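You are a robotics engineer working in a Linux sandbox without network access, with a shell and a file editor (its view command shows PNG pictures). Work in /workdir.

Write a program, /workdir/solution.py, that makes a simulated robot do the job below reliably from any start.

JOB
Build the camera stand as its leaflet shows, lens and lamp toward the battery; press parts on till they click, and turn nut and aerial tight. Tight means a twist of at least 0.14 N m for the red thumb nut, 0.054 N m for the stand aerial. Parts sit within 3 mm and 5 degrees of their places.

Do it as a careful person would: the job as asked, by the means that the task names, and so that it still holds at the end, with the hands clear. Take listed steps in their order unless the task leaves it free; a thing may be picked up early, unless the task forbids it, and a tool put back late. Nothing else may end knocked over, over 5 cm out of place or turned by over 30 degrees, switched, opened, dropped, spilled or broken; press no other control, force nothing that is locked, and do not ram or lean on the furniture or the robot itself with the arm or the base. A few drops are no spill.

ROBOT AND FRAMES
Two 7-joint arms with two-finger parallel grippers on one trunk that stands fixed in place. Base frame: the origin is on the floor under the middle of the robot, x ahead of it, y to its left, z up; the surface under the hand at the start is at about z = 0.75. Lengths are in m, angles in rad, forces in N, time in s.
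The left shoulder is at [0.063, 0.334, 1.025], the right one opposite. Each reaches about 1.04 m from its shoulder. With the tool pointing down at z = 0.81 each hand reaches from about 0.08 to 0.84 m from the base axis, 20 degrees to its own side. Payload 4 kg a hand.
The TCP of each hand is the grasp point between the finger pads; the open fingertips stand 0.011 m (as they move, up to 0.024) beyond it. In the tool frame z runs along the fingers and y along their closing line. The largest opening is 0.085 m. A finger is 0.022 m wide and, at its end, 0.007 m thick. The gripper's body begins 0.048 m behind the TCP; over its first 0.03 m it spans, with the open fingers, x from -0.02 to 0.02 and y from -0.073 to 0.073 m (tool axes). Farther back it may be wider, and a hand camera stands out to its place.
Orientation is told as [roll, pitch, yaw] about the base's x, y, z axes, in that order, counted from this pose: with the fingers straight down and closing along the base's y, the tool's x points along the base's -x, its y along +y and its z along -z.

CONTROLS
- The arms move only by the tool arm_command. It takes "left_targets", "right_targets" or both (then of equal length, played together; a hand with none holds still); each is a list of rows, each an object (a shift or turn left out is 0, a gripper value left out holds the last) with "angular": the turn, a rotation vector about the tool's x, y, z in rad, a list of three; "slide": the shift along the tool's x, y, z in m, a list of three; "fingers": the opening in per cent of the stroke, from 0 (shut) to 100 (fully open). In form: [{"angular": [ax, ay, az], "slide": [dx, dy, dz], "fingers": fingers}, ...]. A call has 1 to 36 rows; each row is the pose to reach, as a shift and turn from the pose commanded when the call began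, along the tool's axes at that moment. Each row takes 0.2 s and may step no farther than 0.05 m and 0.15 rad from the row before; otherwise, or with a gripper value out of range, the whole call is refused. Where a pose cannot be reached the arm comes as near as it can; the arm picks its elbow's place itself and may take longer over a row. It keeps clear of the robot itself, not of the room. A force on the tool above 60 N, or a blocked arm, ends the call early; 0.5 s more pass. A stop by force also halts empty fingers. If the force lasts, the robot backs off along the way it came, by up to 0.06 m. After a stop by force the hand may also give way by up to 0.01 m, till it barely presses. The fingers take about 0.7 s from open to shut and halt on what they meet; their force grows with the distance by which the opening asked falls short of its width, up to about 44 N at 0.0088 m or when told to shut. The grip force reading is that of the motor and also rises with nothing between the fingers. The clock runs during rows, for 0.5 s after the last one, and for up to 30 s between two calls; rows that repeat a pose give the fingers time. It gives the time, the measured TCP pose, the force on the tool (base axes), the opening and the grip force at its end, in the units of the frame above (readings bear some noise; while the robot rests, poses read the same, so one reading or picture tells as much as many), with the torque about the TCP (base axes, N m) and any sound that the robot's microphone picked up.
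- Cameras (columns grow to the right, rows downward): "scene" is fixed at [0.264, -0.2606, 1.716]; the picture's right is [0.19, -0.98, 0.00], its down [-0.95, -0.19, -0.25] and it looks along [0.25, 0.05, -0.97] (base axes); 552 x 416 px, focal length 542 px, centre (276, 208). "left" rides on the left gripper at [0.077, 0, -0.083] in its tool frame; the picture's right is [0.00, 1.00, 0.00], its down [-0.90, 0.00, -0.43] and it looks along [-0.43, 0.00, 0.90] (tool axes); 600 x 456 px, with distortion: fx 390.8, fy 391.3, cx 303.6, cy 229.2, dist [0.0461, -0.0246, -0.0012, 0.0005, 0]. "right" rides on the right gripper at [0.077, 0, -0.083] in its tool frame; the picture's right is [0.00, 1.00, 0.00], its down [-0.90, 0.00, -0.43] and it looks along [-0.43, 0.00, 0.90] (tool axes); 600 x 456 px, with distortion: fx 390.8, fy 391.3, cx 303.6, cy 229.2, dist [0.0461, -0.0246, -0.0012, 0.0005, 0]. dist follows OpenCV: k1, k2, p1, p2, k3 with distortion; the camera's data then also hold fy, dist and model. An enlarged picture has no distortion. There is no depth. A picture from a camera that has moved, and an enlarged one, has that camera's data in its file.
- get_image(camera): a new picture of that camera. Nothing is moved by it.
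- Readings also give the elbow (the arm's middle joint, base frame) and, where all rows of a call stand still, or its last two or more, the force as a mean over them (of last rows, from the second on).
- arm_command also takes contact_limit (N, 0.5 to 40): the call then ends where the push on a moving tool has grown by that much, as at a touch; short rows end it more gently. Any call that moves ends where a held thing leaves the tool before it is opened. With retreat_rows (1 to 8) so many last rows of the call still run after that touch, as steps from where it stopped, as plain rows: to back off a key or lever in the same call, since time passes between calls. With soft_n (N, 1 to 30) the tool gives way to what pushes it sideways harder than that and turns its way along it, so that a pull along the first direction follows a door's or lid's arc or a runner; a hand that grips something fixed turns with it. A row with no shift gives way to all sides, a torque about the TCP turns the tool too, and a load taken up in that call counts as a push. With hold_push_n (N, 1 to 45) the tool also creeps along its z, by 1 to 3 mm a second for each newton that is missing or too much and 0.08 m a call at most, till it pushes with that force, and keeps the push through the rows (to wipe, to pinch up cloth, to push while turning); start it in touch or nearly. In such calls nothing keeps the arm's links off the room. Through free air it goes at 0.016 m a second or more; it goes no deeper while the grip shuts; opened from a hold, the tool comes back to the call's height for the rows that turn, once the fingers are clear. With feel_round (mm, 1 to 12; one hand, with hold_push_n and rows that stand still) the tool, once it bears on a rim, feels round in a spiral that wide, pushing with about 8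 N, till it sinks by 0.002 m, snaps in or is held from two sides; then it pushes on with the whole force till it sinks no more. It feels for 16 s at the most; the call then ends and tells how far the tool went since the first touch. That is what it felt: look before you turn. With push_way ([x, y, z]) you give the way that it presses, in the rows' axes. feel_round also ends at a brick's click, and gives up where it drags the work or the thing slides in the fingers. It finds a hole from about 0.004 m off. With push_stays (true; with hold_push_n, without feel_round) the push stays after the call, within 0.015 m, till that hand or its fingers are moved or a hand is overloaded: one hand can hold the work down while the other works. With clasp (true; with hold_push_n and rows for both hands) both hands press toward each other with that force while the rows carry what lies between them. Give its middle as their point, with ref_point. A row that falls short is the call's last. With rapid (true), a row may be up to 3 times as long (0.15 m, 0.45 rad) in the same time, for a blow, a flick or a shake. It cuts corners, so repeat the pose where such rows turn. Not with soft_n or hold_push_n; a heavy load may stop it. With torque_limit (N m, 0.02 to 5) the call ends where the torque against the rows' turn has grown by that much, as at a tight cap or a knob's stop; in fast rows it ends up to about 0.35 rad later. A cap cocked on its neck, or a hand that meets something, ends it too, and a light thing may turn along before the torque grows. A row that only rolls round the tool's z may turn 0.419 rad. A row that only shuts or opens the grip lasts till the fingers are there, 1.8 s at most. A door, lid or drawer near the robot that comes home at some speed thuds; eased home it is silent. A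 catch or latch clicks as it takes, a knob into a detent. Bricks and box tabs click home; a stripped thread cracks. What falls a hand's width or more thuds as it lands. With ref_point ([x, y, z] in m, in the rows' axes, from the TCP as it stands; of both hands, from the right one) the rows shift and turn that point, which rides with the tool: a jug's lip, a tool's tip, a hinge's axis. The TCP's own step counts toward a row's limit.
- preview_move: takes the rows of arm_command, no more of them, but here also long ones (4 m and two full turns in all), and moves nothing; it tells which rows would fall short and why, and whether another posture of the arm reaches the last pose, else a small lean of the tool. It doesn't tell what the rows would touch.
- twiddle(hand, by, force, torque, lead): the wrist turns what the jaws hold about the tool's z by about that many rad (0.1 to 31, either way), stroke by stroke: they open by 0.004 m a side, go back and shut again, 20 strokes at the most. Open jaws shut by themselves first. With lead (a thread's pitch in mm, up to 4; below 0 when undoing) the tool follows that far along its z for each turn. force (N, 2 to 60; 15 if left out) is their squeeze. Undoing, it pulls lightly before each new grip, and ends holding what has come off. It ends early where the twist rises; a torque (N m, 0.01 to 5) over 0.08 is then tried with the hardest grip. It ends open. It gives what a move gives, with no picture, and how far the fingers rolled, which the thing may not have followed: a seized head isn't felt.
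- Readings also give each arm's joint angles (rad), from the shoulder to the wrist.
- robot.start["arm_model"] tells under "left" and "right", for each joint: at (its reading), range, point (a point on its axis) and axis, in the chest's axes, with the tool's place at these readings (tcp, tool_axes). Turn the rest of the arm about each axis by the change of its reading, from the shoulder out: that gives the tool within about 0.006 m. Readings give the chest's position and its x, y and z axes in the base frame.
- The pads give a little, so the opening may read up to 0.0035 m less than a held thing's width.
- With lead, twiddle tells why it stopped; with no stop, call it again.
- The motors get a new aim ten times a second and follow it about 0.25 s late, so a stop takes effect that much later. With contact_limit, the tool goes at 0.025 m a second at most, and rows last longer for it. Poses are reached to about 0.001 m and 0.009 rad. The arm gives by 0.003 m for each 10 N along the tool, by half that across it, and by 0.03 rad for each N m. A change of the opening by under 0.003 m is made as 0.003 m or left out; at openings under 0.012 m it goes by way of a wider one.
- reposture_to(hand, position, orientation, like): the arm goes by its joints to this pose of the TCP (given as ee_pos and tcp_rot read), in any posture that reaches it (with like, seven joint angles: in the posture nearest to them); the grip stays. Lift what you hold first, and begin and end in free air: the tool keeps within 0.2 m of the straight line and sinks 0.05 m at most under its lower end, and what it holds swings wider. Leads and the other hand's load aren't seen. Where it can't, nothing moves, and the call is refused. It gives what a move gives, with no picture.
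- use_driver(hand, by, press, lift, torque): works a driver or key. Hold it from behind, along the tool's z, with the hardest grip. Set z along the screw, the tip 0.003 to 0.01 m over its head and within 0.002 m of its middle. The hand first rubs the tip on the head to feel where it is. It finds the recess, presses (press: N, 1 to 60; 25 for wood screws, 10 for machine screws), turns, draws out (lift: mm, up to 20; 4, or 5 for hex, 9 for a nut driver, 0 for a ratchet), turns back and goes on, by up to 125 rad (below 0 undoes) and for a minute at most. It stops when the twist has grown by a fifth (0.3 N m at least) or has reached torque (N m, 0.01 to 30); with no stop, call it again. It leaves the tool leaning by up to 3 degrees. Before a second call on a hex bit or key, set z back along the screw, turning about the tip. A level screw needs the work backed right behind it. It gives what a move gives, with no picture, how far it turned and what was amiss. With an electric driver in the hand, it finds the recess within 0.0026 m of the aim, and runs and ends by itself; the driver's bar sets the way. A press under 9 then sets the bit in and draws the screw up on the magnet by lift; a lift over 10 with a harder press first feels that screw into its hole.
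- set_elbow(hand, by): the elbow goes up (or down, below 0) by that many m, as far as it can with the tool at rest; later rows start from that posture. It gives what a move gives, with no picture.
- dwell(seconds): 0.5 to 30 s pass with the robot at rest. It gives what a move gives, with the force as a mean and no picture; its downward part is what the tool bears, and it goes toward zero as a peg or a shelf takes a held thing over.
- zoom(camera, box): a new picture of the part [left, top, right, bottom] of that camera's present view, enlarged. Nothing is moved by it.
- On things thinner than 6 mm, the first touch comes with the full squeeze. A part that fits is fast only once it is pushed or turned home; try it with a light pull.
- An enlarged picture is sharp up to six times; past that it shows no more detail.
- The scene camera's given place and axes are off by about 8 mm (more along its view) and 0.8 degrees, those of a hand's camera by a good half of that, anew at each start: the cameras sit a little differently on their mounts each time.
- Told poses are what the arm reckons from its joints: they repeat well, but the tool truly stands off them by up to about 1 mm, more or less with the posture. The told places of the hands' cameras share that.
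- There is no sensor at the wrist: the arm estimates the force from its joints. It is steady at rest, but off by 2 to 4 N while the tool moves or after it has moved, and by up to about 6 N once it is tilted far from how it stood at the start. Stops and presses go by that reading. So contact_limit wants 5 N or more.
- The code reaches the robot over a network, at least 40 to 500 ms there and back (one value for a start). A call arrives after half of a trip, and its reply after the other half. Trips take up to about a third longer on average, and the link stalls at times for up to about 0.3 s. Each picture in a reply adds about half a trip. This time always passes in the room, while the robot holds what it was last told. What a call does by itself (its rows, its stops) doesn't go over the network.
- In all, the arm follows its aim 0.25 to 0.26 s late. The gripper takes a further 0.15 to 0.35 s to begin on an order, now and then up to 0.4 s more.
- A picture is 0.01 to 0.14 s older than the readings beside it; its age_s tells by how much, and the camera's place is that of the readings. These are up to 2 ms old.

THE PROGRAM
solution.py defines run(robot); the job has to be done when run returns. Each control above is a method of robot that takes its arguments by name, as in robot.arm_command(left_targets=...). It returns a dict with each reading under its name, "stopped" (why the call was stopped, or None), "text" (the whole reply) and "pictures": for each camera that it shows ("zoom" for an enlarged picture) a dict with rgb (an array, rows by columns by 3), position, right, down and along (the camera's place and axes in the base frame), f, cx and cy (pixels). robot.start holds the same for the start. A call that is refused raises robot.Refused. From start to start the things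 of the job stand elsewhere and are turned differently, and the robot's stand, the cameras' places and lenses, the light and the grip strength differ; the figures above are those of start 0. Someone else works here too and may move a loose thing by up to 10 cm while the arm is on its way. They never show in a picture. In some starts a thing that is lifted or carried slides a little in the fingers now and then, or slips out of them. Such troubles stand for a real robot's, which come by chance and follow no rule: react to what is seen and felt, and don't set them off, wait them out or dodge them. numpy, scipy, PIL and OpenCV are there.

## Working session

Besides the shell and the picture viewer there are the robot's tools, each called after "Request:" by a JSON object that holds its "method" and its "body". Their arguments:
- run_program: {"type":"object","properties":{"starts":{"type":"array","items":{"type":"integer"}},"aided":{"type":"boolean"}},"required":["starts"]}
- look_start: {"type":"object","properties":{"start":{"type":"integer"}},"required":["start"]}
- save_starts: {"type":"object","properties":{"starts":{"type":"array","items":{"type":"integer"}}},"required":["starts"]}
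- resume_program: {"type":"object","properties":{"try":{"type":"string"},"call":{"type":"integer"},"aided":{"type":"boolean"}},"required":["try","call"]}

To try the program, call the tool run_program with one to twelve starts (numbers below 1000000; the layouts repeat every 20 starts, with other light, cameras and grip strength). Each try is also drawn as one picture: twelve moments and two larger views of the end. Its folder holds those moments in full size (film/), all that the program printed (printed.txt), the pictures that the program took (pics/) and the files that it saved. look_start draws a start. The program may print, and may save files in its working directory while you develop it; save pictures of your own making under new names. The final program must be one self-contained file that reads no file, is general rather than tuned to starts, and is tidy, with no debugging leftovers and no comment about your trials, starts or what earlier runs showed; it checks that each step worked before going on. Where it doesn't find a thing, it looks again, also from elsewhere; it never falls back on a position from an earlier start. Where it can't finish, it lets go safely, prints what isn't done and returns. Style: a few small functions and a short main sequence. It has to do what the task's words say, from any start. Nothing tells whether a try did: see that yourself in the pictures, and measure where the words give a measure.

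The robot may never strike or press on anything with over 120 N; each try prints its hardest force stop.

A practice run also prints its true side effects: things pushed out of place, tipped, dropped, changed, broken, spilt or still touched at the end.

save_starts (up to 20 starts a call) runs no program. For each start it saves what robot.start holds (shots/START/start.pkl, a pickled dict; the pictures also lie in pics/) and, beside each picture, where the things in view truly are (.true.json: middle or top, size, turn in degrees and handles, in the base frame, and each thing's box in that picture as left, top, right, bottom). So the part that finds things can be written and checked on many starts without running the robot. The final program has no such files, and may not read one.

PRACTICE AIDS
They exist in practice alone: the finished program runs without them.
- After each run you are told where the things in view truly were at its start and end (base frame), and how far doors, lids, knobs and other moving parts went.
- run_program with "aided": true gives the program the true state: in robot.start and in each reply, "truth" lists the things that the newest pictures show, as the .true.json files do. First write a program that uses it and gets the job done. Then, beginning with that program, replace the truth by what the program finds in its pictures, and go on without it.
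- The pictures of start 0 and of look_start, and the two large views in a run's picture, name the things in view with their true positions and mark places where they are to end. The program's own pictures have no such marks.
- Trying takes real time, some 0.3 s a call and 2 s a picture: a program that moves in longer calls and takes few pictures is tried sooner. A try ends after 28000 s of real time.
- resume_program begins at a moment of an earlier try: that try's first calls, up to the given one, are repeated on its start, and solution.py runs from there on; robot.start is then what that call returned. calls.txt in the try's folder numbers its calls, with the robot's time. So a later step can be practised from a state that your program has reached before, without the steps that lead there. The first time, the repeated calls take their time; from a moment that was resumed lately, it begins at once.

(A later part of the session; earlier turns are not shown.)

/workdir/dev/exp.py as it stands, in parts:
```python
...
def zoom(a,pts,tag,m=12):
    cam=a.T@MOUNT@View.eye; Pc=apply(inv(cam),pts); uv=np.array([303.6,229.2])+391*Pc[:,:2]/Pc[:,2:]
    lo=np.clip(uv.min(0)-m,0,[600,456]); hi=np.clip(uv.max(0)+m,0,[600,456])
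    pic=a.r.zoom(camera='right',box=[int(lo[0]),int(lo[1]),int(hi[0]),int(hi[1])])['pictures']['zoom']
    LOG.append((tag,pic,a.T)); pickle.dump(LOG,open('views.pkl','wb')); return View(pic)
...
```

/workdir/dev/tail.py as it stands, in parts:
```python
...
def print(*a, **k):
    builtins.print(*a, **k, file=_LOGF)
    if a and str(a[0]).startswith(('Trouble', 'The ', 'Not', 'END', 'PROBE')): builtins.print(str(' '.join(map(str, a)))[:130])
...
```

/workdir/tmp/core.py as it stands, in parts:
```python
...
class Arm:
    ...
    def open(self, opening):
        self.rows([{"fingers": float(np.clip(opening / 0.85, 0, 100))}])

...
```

```bash
cd /workdir; cat > tmp/final_check.py <<'E'
import numpy as np
# foot, bridge, filter, battery, aerial, column, nut, camera, lamp, mic : x y z yaw
D={
202:".616 -.393 .77 -177 .617 -.413 .865 -178 .559 -.4 .904 -178 .614 -.357 .794 -177 .556 -.36 .808 -96 .617 -.413 .825 -177 .617 -.413 .872 -6 .675 -.408 .889 -178 .559 -.41 .891 -178 .675 -.411 .929 -124",
205:".525 -.265 .77 -85 .545 -.264 .865 -86 .535 -.322 .904 -86 .489 -.269 .794 -85 .495 -.326 .808 -145 .545 -.264 .825 -85 .545 -.264 .872 -2 .538 -.206 .889 -84 .545 -.322 .891 -87 .541 -.206 .929 -116",
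208:".362 -.351 .77 107 .343 -.357 .865 108 .339 -.298 .904 108 .396 -.341 .794 108 .379 -.285 .808 -134 .343 -.357 .825 107 .343 -.357 .872 -6 .364 -.411 .889 107 .329 -.3 .891 108 .36 -.412 .929 84",
211:".638 -.299 .77 8 .636 -.28 .865 8 .695 -.286 .904 10 .643 -.335 .794 8 .7 -.327 .808 -63 .635 -.279 .825 8 .635 -.279 .872 54 .579 -.291 .889 8 .694 -.276 .891 10 .578 -.288 .929 -120",
200:".494 -.308 .77 -96 .514 -.31 .865 -98 .491 -.365 .904 -99 .458 -.304 .795 -96 .452 -.361 .808 -46 .514 -.31 .825 -96 .514 -.31 .872 -22 .519 -.252 .889 -97 .502 -.367 .891 -99 .522 -.253 .929 -86",
201:".585 -.55 .77 84 .566 -.547 .865 84 .587 -.492 .904 84 .621 -.554 .795 83 .627 -.496 .808 -152 .565 -.548 .825 84 .565 -.548 .872 -163 .563 -.605 .889 83 .576 -.49 .891 84 .559 -.605 .929 72",
206:".525 -.29 .77 -90 .545 -.29 .865 -91 .53 -.348 .904 -90 .489 -.29 .794 -90 .489 -.348 .808 -165 .545 -.29 .825 -90 .545 -.29 .872 43 .543 -.232 .889 -91 .54 -.348 .891 -91 .546 -.232 .929 -76",
213:".346 -.044 .77 -110 .364 -.051 .865 -110 .331 -.1 .904 -110 .312 -.032 .794 -111 .292 -.086 .808 -31 .365 -.051 .825 -110 .365 -.051 .872 157 .381 .005 .889 -109 .341 -.104 .891 -111 .384 .004 .929 -52",
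214:".521 -.264 .77 -73 .54 -.258 .865 -73 .542 -.318 .904 -73 .486 -.274 .794 -73 .503 -.33 .808 -105 .54 -.258 .825 -73 .54 -.258 .872 143 .52 -.204 .889 -72 .552 -.315 .891 -73 .524 -.202 .929 -59",
217:".479 -.267 .77 -92 .499 -.268 .865 -91 .484 -.325 .904 -93 .443 -.266 .795 -92 .441 -.324 .808 -63 .499 -.267 .825 -92 .499 -.267 .872 66 .497 -.21 .889 -92 .493 -.325 .891 -93 .5 -.21 .929 -105",
303:".483 -.228 .77 -88 .503 -.227 .865 -89 .489 -.285 .904 -89 .447 -.229 .795 92 .449 -.287 .808 -83 .503 -.227 .825 -88 .503 -.227 .872 -139 .499 -.169 .889 -89 .5 -.285 .891 -89 .502 -.169 .929 -96",
304:".542 -.271 .77 -79 .562 -.267 .865 -79 .559 -.327 .904 -79 .507 -.277 .794 -79 .518 -.334 .808 -171 .562 -.267 .825 -79 .562 -.267 .872 34 .547 -.211 .889 -79 .569 -.325 .891 -79 .551 -.21 .929 -70",
307:".536 -.359 .77 96 .516 -.361 .865 95 .525 -.302 .904 96 .572 -.356 .794 96 .566 -.298 .808 -163 .517 -.361 .825 96 .517 -.361 .872 -17 .525 -.419 .889 94 .515 -.303 .891 95 .521 -.419 .929 177",
309:".475 -.292 .77 167 .47 -.312 .865 167 .416 -.284 .904 168 .483 -.257 .794 167 .426 -.244 .808 -97 .47 -.312 .825 167 .47 -.312 .872 -180 .527 -.321 .889 167 .414 -.295 .891 168 .526 -.324 .929 133",
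310:".53 -.294 .77 -88 .55 -.293 .865 -88 .538 -.352 .904 -88 .494 -.295 .794 -89 .496 -.353 .808 -120 .55 -.293 .825 -89 .55 -.293 .872 -141 .544 -.235 .889 -88 .548 -.351 .891 -88 .548 -.235 .929 -75",
312:".455 -.263 .77 -117 .473 -.272 .865 -117 .434 -.317 .904 -119 .423 -.246 .794 -118 .396 -.298 .808 -33 .473 -.272 .825 -117 .473 -.272 .872 -74 .496 -.219 .889 -116 .443 -.322 .891 -119 .499 -.221 .929 -76",
315:".544 -.29 .77 -95 .564 -.292 .865 -96 .543 -.348 .904 -95 .508 -.287 .794 -95 .503 -.345 .808 -47 .564 -.292 .825 -95 .564 -.292 .872 160 .566 -.234 .889 -95 .553 -.349 .891 -95 .57 -.234 .929 -103",
316:".391 -.453 .77 161 .384 -.472 .865 162 .334 -.44 .904 163 .403 -.419 .794 161 .348 -.4 .808 -99 .384 -.472 .825 161 .384 -.472 .872 153 .44 -.486 .889 162 .33 -.45 .891 163 .439 -.49 .929 114",
318:".431 -.331 .77 -112 .449 -.338 .865 -111 .415 -.386 .904 -113 .397 -.317 .794 -112 .376 -.371 .808 -25 .45 -.338 .825 -111 .45 -.338 .872 23 .467 -.283 .889 -110 .424 -.39 .891 -112 .471 -.284 .929 -73",
319:".43 -.251 .77 24 .422 -.233 .865 23 .481 -.223 .904 24 .444 -.284 .794 24 .497 -.26 .808 -67 .421 -.232 .825 24 .421 -.232 .872 -141 .37 -.259 .889 22 .476 -.214 .891 23 .368 -.256 .929 -80"}
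N="foot bridge filter battery aerial column nut camera lamp mic".split()
A=np.array([[float(v) for v in s.split()] for s in D.values()]).reshape(-1,10,4)
R=[]
for a in A:
    t=np.radians(a[0,3]);c,s=np.cos(t),np.sin(t);d=(a[:,:3]-a[0,:3])*1e3
    R.append(np.c_[c*d[:,0]+s*d[:,1],-s*d[:,0]+c*d[:,1],d[:,2],(a[:,3]-a[0,3]+180)%360-180])
R=np.array(R)
for i,n in enumerate(N[1:],1):
    m=np.median(R[:,i,:3],0);e=np.linalg.norm(R[:,i,:3]-m,axis=1)
    print(f"{n:8s} median {m.round(1)} worst {e.max():.1f} mm ({list(D)[e.argmax()]})", "" if n in('aerial','nut','mic') else f"yaw {sorted(set(R[:,i,3].astype(int)))}")
E
python3 tmp/final_check.py; grep -c "left the tool" runs/059_*/printed.txt runs/06[01]_*/printed.txt; cat src/8_*.py
```

```text
bridge   median [ 0. 20. 95.] worst 1.3 mm (201) yaw [np.int64(-2), np.int64(-1), np.int64(0), np.int64(1)]
filter   median [ 57.8   5.  134. ] worst 2.2 mm (200) yaw [np.int64(-3), np.int64(-2), np.int64(-1), np.int64(0), np.int64(1), np.int64(2)]
battery  median [ -0.2 -36.1  24. ] worst 1.1 mm (217) yaw [np.int64(-180), np.int64(-1), np.int64(0), np.int64(1)]
aerial   median [ 57.9 -36.   38. ] worst 0.9 mm (205) 
column   median [-0.1 20.1 55. ] worst 1.0 mm (307) yaw [np.int64(-1), np.int64(0), np.int64(1)]
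nut      median [-1.00e-01  2.01e+01  1.02e+02] worst 1.0 mm (307) 
camera   median [-58.   16.6 119. ] worst 2.5 mm (200) yaw [np.int64(-2), np.int64(-1), np.int64(0), np.int64(1), np.int64(2)]
lamp     median [ 58.   15.2 121. ] worst 2.0 mm (316) yaw [np.int64(-3), np.int64(-2), np.int64(-1), np.int64(0), np.int64(1), np.int64(2)]
mic      median [-58.   20.3 159. ] worst 1.8 mm (200) 
runs/059_start202/printed.txt:0
runs/059_start205/printed.txt:3
runs/059_start208/printed.txt:0
runs/059_start211/printed.txt:0
runs/060_start200/printed.txt:0
runs/060_start201/printed.txt:1
runs/060_start206/printed.txt:2
runs/060_start213/printed.txt:0
runs/060_start214/printed.txt:0
runs/060_start217/printed.txt:0
runs/061_start303/printed.txt:2
runs/061_start304/printed.txt:0
runs/061_start307/printed.txt:3
runs/061_start309/printed.txt:0
runs/061_start310/printed.txt:2
runs/061_start312/printed.txt:0
runs/061_start315/printed.txt:0
runs/061_start316/printed.txt:1
runs/061_start318/printed.txt:0
runs/061_start319/printed.txt:0
# ---------------------------------------------------------------- handling the parts

def unscrew(arm, name, grip):
    """Turns a gripped part back to the end of its thread, in half turns for which the wrist rolls well back first."""
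    (lead, torque, least), height, rolled, stopped = THREADS[name], arm.tool[2, 3], 0, None
    while rolled < least + 14 and not stopped:
        spin = -np.radians(30) * round((arm.reading("joint angles")[6] + 2.3) / np.radians(30))
        arm.open(grip.width + 8)
        arm.move(*glide(arm.tool, at(z=height + lead * rolled / 2 / np.pi - arm.tool[2, 3]) @ arm.tool
                        @ pose(turn=(0, 0, -spin)), spin))
        turn, stopped = arm.twiddle(-np.pi, lead, 0.11 if rolled else 2 * torque)
        rolled += turn
    arm.open(0)


def lift_off(bench):
    """Draws the load out of its seat. A part that withstands this light pull has clicked home after all."""
    arm, name = bench.arm, bench.load
    if arm.feel(at(z=SEATS[name].entry + 5) @ arm.tool, stride=1, limit=12):
        arm.clicked = not bench.dropped()
        raise Trouble(f"the {name} did not come off the stand")
    bench.mount(name, None)


def take(bench, name, grip):
    """Closes the fingers on a part, notes how it sits between them, and lifts it off the stand if it is on there."""
    arm = bench.arm
    arm.open(grip.opening)
    bench.travel(bench.place(name) @ grip.pose @ BACK_OFF)
    tool = bench.sight(name) @ grip.pose
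    arm.move(tool @ BACK_OFF)
    if arm.feel(tool, stride=15, limit=8) and gap(arm.tool, tool)[0] > 2:
        arm.move(arm.tool @ BACK_OFF)
        raise Trouble(f"something is in the way at the {name}")
    arm.trim(tool)
    arm.open(0)
    if not arm.holds(grip.width):
        arm.open(grip.opening)
        arm.move(arm.tool @ BACK_OFF)
        raise Trouble(f"the fingers missed the {name}")
    x, _, z = (inv(tool) @ arm.tool)[:3, 3]
    if name in bench.mounted and name in THREADS:
        unscrew(arm, name, grip)
    bench.load, bench.grip, bench.misses = name, grip._replace(pose=grip.pose @ at(x, 0, z)), 0
    bench.fallen.pop(name, None)
    bench.mistaken.pop(name, None)
    if bench.things.pop(name, None) is None:
        lift_off(bench)


def release(bench):
    bench.arm.open(bench.grip.opening)
    bench.load = None
    bench.arm.move(bench.arm.tool @ BACK_OFF)


def let_go(bench):
    """Lowers the load onto a free place until it touches, whichever way it hangs in the fingers."""
    arm = bench.arm
    spot = bench.ground().spots(arm.tool[:3, 3], 1)[0]
    bench.travel(pose(spot[:3, 3] + [0, 0, 130], turn_of(arm.tool)))
    arm.feel(at(z=-125) @ arm.tool, stride=5, limit=6)
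    bench.lose(bench.load)
    release(bench)


def shove(bench, name):
    """Pushes a part that the fingers cannot get round toward the open table."""
    arm, push = bench.arm, best_shove(bench.ground(name), bench.ground(), bench.reach, name, bench.place(name))
    if push is None:
        raise Trouble(f"the {name} is out of reach")
    arm.open(0)
    bench.travel(push[0] @ BACK_OFF)
    bench.lose(name)
    bench.failed_aims.append(push[0])
    if not arm.feel(push[0], stride=5, limit=6):
        arm.feel(push[1], stride=4, limit=8)
        arm.move(at(*8 * unit(push[0][:3, 3] - push[1][:3, 3])) @ arm.tool)
    arm.move(arm.tool @ BACK_OFF)


def back_out(bench, height):
    """Lifts the load again. Fingers that have lost it open first, for they may have shut on something else."""
    if bench.dropped():
        bench.lose(bench.load)
        release(bench)
    else:
        bench.arm.rise(height)


def check_grip(bench):
    """Looks whether the load has slid in the fingers and allows for that. False if that calls for a new plan."""
    arm, name, T = bench.arm, bench.load, bench.place(bench.load)
    if bench.dropped():
        raise Trouble(f"the {name} has left the fingers")
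    view = arm.close_up(corners(name, T), 15)
    seen, found = held_pose(view, SHAPES[name], T, arm.tool @ at(z=12))
    near = max(gap(seen, T)) < 8
    if found < (SEEN if near else 0.7):
        let_go(bench)
        raise Trouble(f"the {name} was not in the fingers as it should be")
    if view.apart(corners(name, T), corners(name, seen)) > 1.2:
        bench.grip = bench.grip._replace(pose=inv(seen) @ arm.tool)
    return near


def put_down(bench, target):
    """Sets the load on the table."""
    arm, name = bench.arm, bench.load
    bench.travel(at(z=35) @ target @ bench.grip.pose)
    if not check_grip(bench):
        return
    arm.move(at(z=14) @ target @ bench.grip.pose)
    arm.feel(at(z=-5) @ target @ bench.grip.pose, limit=6)
    if bench.place(name)[2, 3] - target[2, 3] > 7 or bench.dropped():
        back_out(bench, 20)
        bench.misses += 2
        raise Trouble(f"the {name} did not come down on the table")
    bench.things[name] = target
    release(bench)


def insert(bench, target):
    """Lowers the load into its seat, feeling round for the way in if it meets the rim."""
    arm, name, seat = bench.arm, bench.load, SEATS[bench.load]
    turned = inv(bench.seat(name)) @ target
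    bench.travel(at(z=seat.entry + 25) @ target @ bench.grip.pose)
    mouth = apply(target, np.c_[rect(40, 40), [0, seat.entry] * 2])
    if not any([bench.glance("foot"), seat.parent != "foot" and bench.glance(seat.parent, mouth)]):
        raise Trouble(f"the {seat.parent} is not where it was")
    if not check_grip(bench):
        return
    target = bench.seat(name) @ turned
    arm.move(at(z=seat.entry + 5) @ target @ bench.grip.pose)
    arm.trim(at(z=seat.entry + 5) @ target @ bench.grip.pose)
    arm.clicked = False
    arm.feel(at(z=-4) @ target @ bench.grip.pose)
    if bench.place(name)[2, 3] - target[2, 3] > seat.touch + 2 and not bench.dropped():
        arm.push(10, lean=0, feel_round=3)
    if not arm.clicked and (bench.place(name)[2, 3] - target[2, 3] > seat.touch + 2.5 or bench.dropped()):
        back_out(bench, seat.entry + 20)
        bench.misses += 1
        bench.grip = bench.grip._replace(mounts=bench.misses < 2)
        raise Trouble(f"the {name} did not go into its seat")
    bench.mount(name, bench.mounted[seat.parent] @ seat.pose)
    bench.seated = name


def push_till_click(arm, most):
    """Pushes harder and harder until it clicks, and eases off again."""
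    forces = [force for force in (10, 16, 22, 28, 34, 40, 45) if force <= most and not arm.clicked]
    for force in forces:
        arm.push(force)
        if arm.clicked or force == forces[-1]:
            return arm.push(2)


def from_above(bench, place, turns, opening):
    """Takes the hand over a place, in the easiest of the turns; gives the pose that has the fingertips there."""
    tools = np.array([place @ at(z=fingertip(opening)) @ rz(turn) @ DOWN for turn in turns])
    tool = tools[(bench.ground().hand_price(at(z=3) @ tools, opening) + reach_price(bench.reach, tools)).argmin()]
    bench.travel(at(z=40) @ tool)
    return tool


def press(bench, name):
    """Presses on a part's top with the shut fingers."""
    arm = bench.arm
    tool = from_above(bench, bench.place(name) @ at(z=SHAPES[name].corners[:, 2].max()), SEATS[name].holds, 0)
    tool = inv(bench.place(name)) @ tool
    tool = bench.sight(name) @ tool
    arm.open(0)
    arm.move(at(z=12) @ tool)
    arm.feel(at(z=-11) @ tool, stride=3, limit=6)
    on_top = -8 < arm.tool[2, 3] - tool[2, 3] < 5
    if on_top:
        push_till_click(arm, 45)
    arm.rise(60)
    if not on_top:
        raise Trouble(f"the {name} does not sit right")


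def screw(bench, name):
    """Turns a part about its axis until the twist has risen and a further try gets it no farther."""
    arm, (lead, torque, least), rolled = bench.arm, THREADS[name], 0
    centred = at(*bench.things["stand"][:2] @ bench.mounted[name][:, 3] - arm.tool[:2, 3]) @ upright(arm.tool)
    if gap(arm.tool, centred)[0] > 1.8 or gap(arm.tool, centred)[1] > 2:
        arm.open(bench.grip.width + 10)
        arm.move(centred)
    for _ in range(8):
        turn, stopped = arm.twiddle(20, lead, torque)
        rolled += turn
        if stopped and turn < 0.3:
            return rolled > least
        if not stopped and rolled > least + 20:
            break
    return False


def fasten(bench, name):
    """Makes a seated part fast and lets it go. If that fails, the part will be lifted off and seated anew."""
    arm, fast, bench.seated = bench.arm, True, None
    if name in THREADS:
        fast = screw(bench, name)
    if bench.load:
        push_till_click(arm, CLICKS.get(name, 0))
        release(bench)
    if name in CLICKS:
        if not arm.clicked:
            press(bench, name)
        fast, arm.clicked = arm.clicked, False
    else:
        bench.look_from(bench.outlook(name, bench.place(name), []))
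        bench.sight(name)
    if fast:
        bench.done += 1
    elif name == "camera":
        print("The camera does not click on this shoe, so the bridge has to be turned round.")
        bench.mount("bridge", bench.mounted["bridge"] @ rz(180))
        bench.done = ORDER.index("bridge")
    else:
        raise Trouble(f"the {name} is not fast")


def straighten(bench):
    """If the bridge stands askew within its play, pinches the microphone at its true place to line the head up."""
    arm = bench.arm
    for _ in range(2):
        bench.look_from(bench.outlook("bridge", bench.place("bridge"), []))
        ends = [(inv(bench.things["stand"]) @ T)[1, 3] for T in (bench.sight("camera"), bench.sight("lamp"))]
        if np.ptp(ends) < 3:
            return
        arm.open(45)
        tool = from_above(bench, bench.things["stand"] @ BUILT["microphone"] @ at(z=46), (0, 180), 45)
        arm.move(tool)
        arm.trim(tool)
        arm.open(0)
        arm.open(45)
        arm.rise(60)


# ---------------------------------------------------------------- the job

def starts(bench, name, ground):
    """The priced grips with which a part's next move can begin."""
    if name == bench.load:
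        return [(bench.grip, 0)]
    if name not in bench.layout():
        raise Trouble(f"the {name} is not to be seen")
    if name not in bench.inspected and name not in bench.mounted:
        bench.inspect(name)
    return takings(ground, bench.reach, name, bench.place(name), name in bench.mounted)


def plan(bench, name, *without):
    ground = bench.ground(name, *without)
    grips_now = starts(bench, name, ground)
    seats = [bench.seat(name) @ rz(turn) for turn in SEATS[name].turns]
    return move_on(ground, bench.reach, name, bench.place(name), grips_now, seats)


def carry(bench, name, move):
    """Takes a part to the move's target. A grip that leads to trouble costs more from then on."""
    try:
        if not bench.load:
            take(bench, name, move.grip)
        (insert if move.final else put_down)(bench, move.target)
    except Trouble:
        bench.failed_grips[move.grip.pose.tobytes()] += 0.4 if bench.dropped() else 1
        raise


def set_aside(bench, name):
    """Moves a part to a free place, well away from where the stand will grow."""
    grips_now = starts(bench, name, bench.ground(name))
    ground = bench.ground(name, built=[part for part in ORDER if part != name])
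    move = move_aside(ground, bench.reach, name, bench.place(name), grips_now)
    if move:
        return carry(bench, name, move)
    if bench.load:
        let_go(bench)
    elif name in bench.things:
        shove(bench, name)
    raise Trouble(f"there was no good way to carry the {name}")


def hemmed_in(bench):
    """The loose parts that would be hard to get at once the stand has grown."""
    def price(name, built):
        grips_then = takings(bench.ground(name, *built, built=built), bench.reach, name, bench.things[name])
        return min([price for _, price in grips_then], default=np.inf)

    return [name for number, name in enumerate(ORDER)
            if name in bench.things and price(name, ORDER[:number]) > price(name, ()) + 4]


def culprit(bench, name):
    """The loose part that keeps another from being mounted; or else that part itself."""
    ends = np.array([bench.seat(name)[:3, 3], middle(name, bench.place(name))])
    others = [other for other in bench.things if other in ORDER and other != name]
    others.sort(key=lambda other: np.linalg.norm(ends - middle(other, bench.things[other]), axis=1).min())
    return next((other for other in others[:3] if plan(bench, name, other)), name)


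def right_the_wrist(arm):
    """Turns a wrist that has gone inside out the right way round again, high over the table."""
    arm.rise(OVERVIEW[2, 3] - arm.tool[2, 3])
    arm.move(pose(OVERVIEW[:3, 3], turn_of(upright(arm.tool))))
    arm.unbend_wrist()
    arm.reposture(OVERVIEW)


def take_stock(bench):
    """Frees the hand if need be, looks over the table anew and clears the room round the stand."""
    if bench.load in bench.mounted:
        release(bench)
    if bench.arm.reading("joint angles")[5] < 0.05:
        right_the_wrist(bench.arm)
    if bench.dropped() and bench.arm.opening < 2:
        bench.lose(bench.load)
        bench.load = None
    elif bench.dropped() or (bench.load and bench.misses > 3):
        let_go(bench)
    bench.survey()
    for name in hemmed_in(bench):
        if not bench.load and bench.cleared[name] < 3:
            bench.cleared[name] += 1
            set_aside(bench, name)


def step(bench):
    """Does the one thing that is due next."""
    name = ORDER[bench.done]
    too_early = [part for part in ORDER[bench.done + 1:] if part in bench.mounted]
    if name == bench.seated or (name in CLICKS and name in bench.mounted and bench.arm.clicked):
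        fasten(bench, name)
    elif bench.doubtful:
        take_stock(bench)
    elif bench.load not in (None, name):
        set_aside(bench, bench.load)
    elif too_early:
        set_aside(bench, too_early[-1])
    elif move := plan(bench, name):
        carry(bench, name, move)
    else:
        set_aside(bench, bench.load or culprit(bench, name))


def get_ready(robot, bench):
    """Parks the left hand and brings the right arm into a posture that leaves its wrist room to turn."""
    Arm(robot, "left", bench.reach).move(at(380, 420, 1100) @ DOWN)
    bench.arm.rise(OVERVIEW[2, 3] - bench.arm.tool[2, 3])
    if bench.arm.reading("joint angles")[6] > 0:
        bench.arm.reposture(OVERVIEW)


def withdraw(bench):
    """Lets go of whatever is still held and takes the hand clear."""
    if bench.load:
        let_go(bench)
    bench.look_from(OVERVIEW)


def attempt(action, *arguments):
    """Whether the action went through without trouble."""
    try:
        action(*arguments)
        return True
    except Trouble as trouble:
        print(f"Trouble: {trouble}.")
        return False


def run(robot):
    bench, steps, troubles = Bench(robot), 0, 0
    attempt(get_ready, robot, bench)
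    while bench.done < len(ORDER) and steps < 150 and troubles < 30:
        steps += 1
        if not attempt(step, bench):
            bench.doubtful, troubles = True, troubles + 1
    left = ORDER[bench.done:]
    if not left:
        attempt(straighten, bench)
    attempt(withdraw, bench)
    print(f"Not done: {', '.join(left)}." if left else "The camera stand is built.")
```

```bash
cd /workdir; python3 - <<'E'
from PIL import Image
import glob,os
rs=sorted(glob.glob('runs/061_*'))
W=Image.new('RGB',(5*400,2*304))
for k,r in enumerate(rs):
    p=sorted(glob.glob(r+'/film/11_*'))[0]
    W.paste(Image.open(p).convert('RGB').resize((400,304)),((k%5)*400,(k//5)*304))
W.save('tmp/ends.png')
W=Image.new('RGB',(4*500,2*380))
for j,r in enumerate(['runs/061_start303','runs/061_start310']):
    ps=sorted(glob.glob(r+'/pics/*zoom.png'),key=lambda p:int(os.path.basename(p).split('_')[0]))[-4:]
    for k,p in enumerate(ps):
        W.paste(Image.open(p).convert('RGB').resize((500,380)),(k*500,j*380))
W.save('tmp/ends2.png')
E
```

```text
(no output)
```

View /workdir/tmp/ends.png

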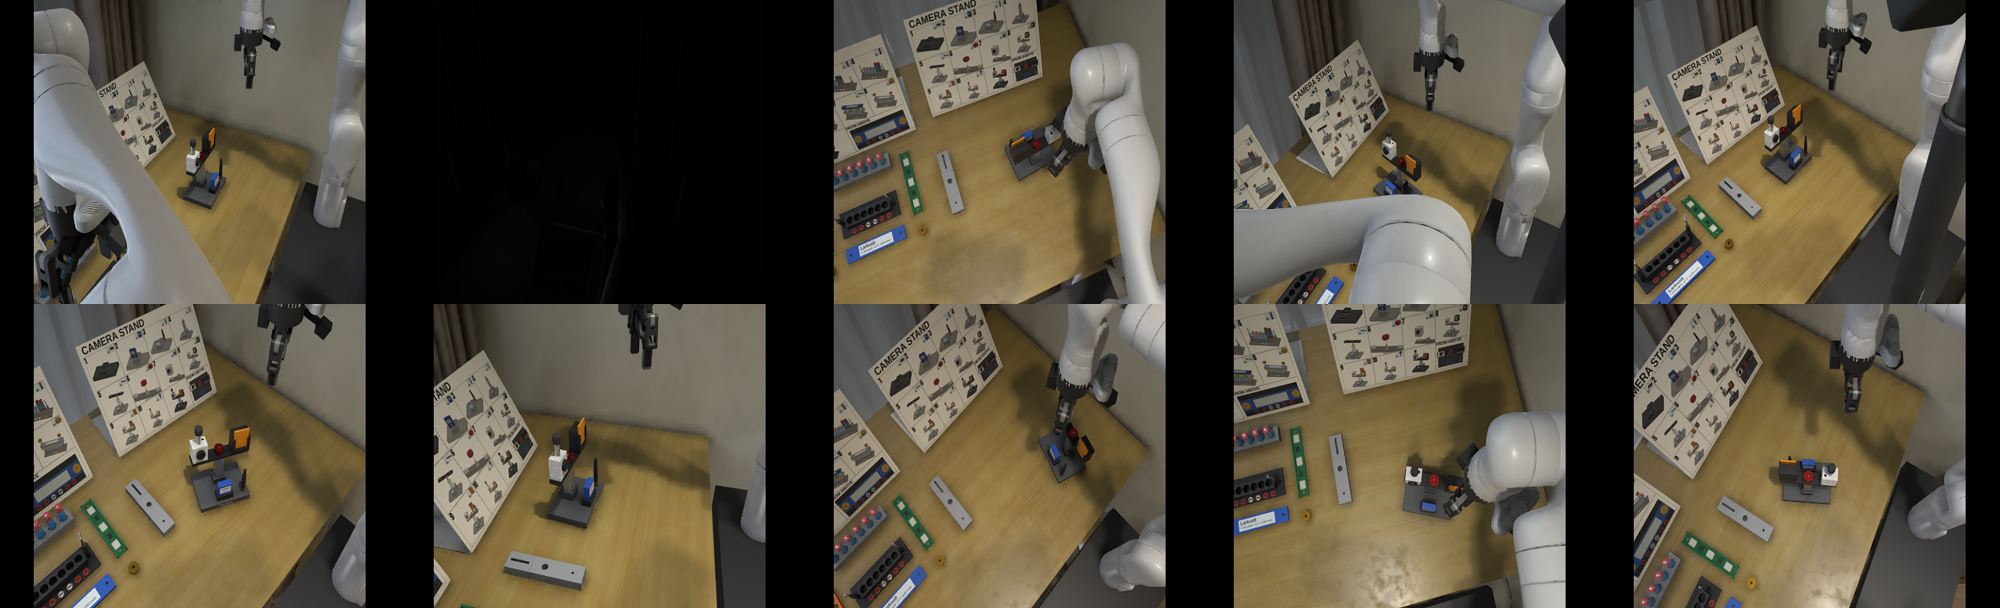

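View /workdir/tmp/ends2.png

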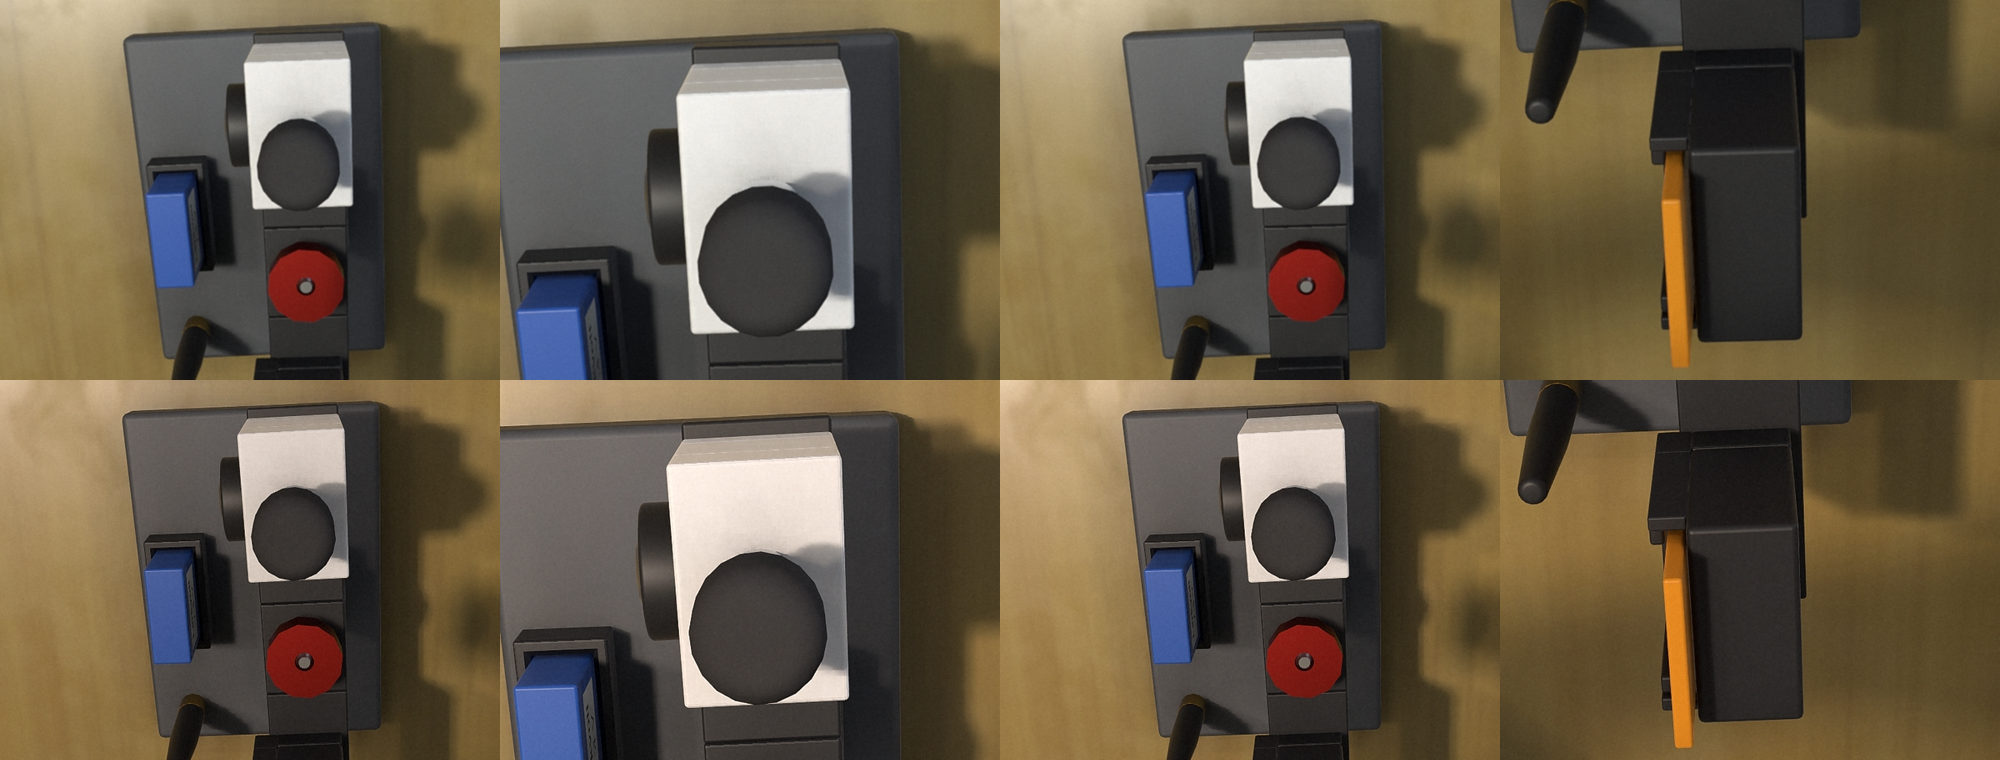

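```bash
cd /workdir; grep -n "^CLICKS\|^THREADS" -A1 solution.py; python3 - <<'E'
from PIL import Image
import glob,os
r='runs/061_start304'
ps=sorted(glob.glob(r+'/pics/*.png'),key=lambda p:int(os.path.basename(p).split('_')[0]))
W=Image.new('RGB',(3*500,380))
f=Image.open(r+'/film.png').convert('RGB').crop((697,600,1223,1000)).resize((500,380))
W.paste(f,(0,0))
for k,p in enumerate(ps[-2:]):
    W.paste(Image.open(p).convert('RGB').resize((500,380)),((k+1)*500,0))
W.save('tmp/end304.png')
E
md5sum solution.py runs/061_start319/solution.py runs/059_start202/solution.py; sed -n 1,25p solution.py; grep -n "#" solution.py | cut -c1-170
```

```text
972:THREADS = {"aerial": (0.75, 0.11, 12), "nut": (1.0, 0.35, 28)}
973-# For a part that clicks: the hardest push (N) to give it while it is still gripped.
974:CLICKS = {"battery": 34, "column": 34, "camera": 0, "lamp": 0, "microphone": 0}
975-
4d5884db9b939a2cfefcb5dabf321341  solution.py
4d5884db9b939a2cfefcb5dabf321341  runs/061_start319/solution.py
4d5884db9b939a2cfefcb5dabf321341  runs/059_start202/solution.py
import collections
import functools
import itertools
import random

import cv2
import numpy as np
from scipy import ndimage
from scipy.spatial.transform import Rotation

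# ---------------------------------------------------------------- geometry
# Poses are 4 x 4 matrices. Lengths are in millimetres throughout; only the calls to the robot use metres.

TABLE = 750.0
inv = np.linalg.inv


def pose(shift=(0, 0, 0), turn=(0, 0, 0)):
    T = np.eye(4)
    T[:3, :3] = cv2.Rodrigues(np.array(turn, float))[0]
    T[:3, 3] = shift
    return T


def at(x=0.0, y=0.0, z=0.0):
11:# ---------------------------------------------------------------- geometry
12:# Poses are 4 x 4 matrices. Lengths are in millimetres throughout; only the calls to the robot use metres.
72:# ---------------------------------------------------------------- shapes
175:# Each part stands upright in its own frame: the origin is in its underside and its front looks along -y.
205:# ---------------------------------------------------------------- pictures
374:# ---------------------------------------------------------------- finding things
380:# The least and the most brightness, red over green and green over blue (logarithms), against the table top.
390:# How each thing can lie, the likeliest way first, and after what turn (degrees) an upright thing looks the same.
400:# A part that has fallen may lean on something.
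653:# ---------------------------------------------------------------- the arm
697:        # The wrist must stay bent wherever the elbow goes, or the arm may turn it inside out.
872:# ---------------------------------------------------------------- planning
939:# At which turns of the hand (degrees) each part may be gripped, how high above its underside the fingertips are
940:# in a grip from above, and at what height a slanting or sideways grip aims.
948:# At these leans the hand camera would see nothing of a held part but its top.
951:# The leaflet's steps in their order. Each part goes on a parent, at a pose in that one's frame, in one of some
952:# turns, and is held at one of some turns of the hand. It meets its seat `entry` mm above that pose, and slides on
953:# freely until `touch` mm are left.
969:# The nut may leave the bridge some play. It then tips over the column's edge while the camera is alone on it.
971:# For a thread: its pitch (mm), the twist to ask for (N m) and the least turn (rad) in which it can run home.
973:# For a part that clicks: the hardest push (N) to give it while it is still gripped.
1119:# ---------------------------------------------------------------- the workplace
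1126:# The share of its contour that has to show for a thing to count as seen.
1348:# ---------------------------------------------------------------- handling the parts
1589:# ---------------------------------------------------------------- the job
```

View /workdir/tmp/end304.png

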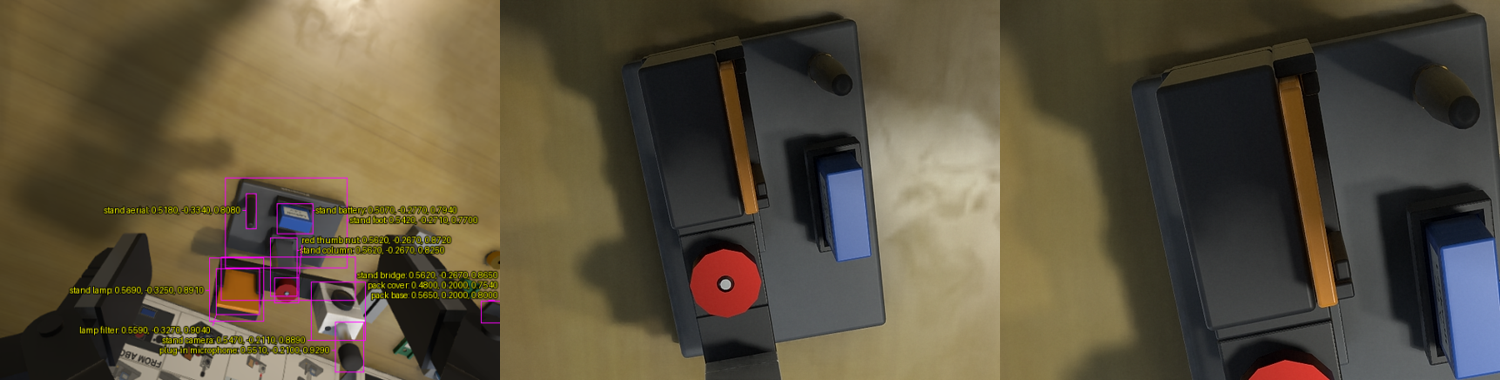

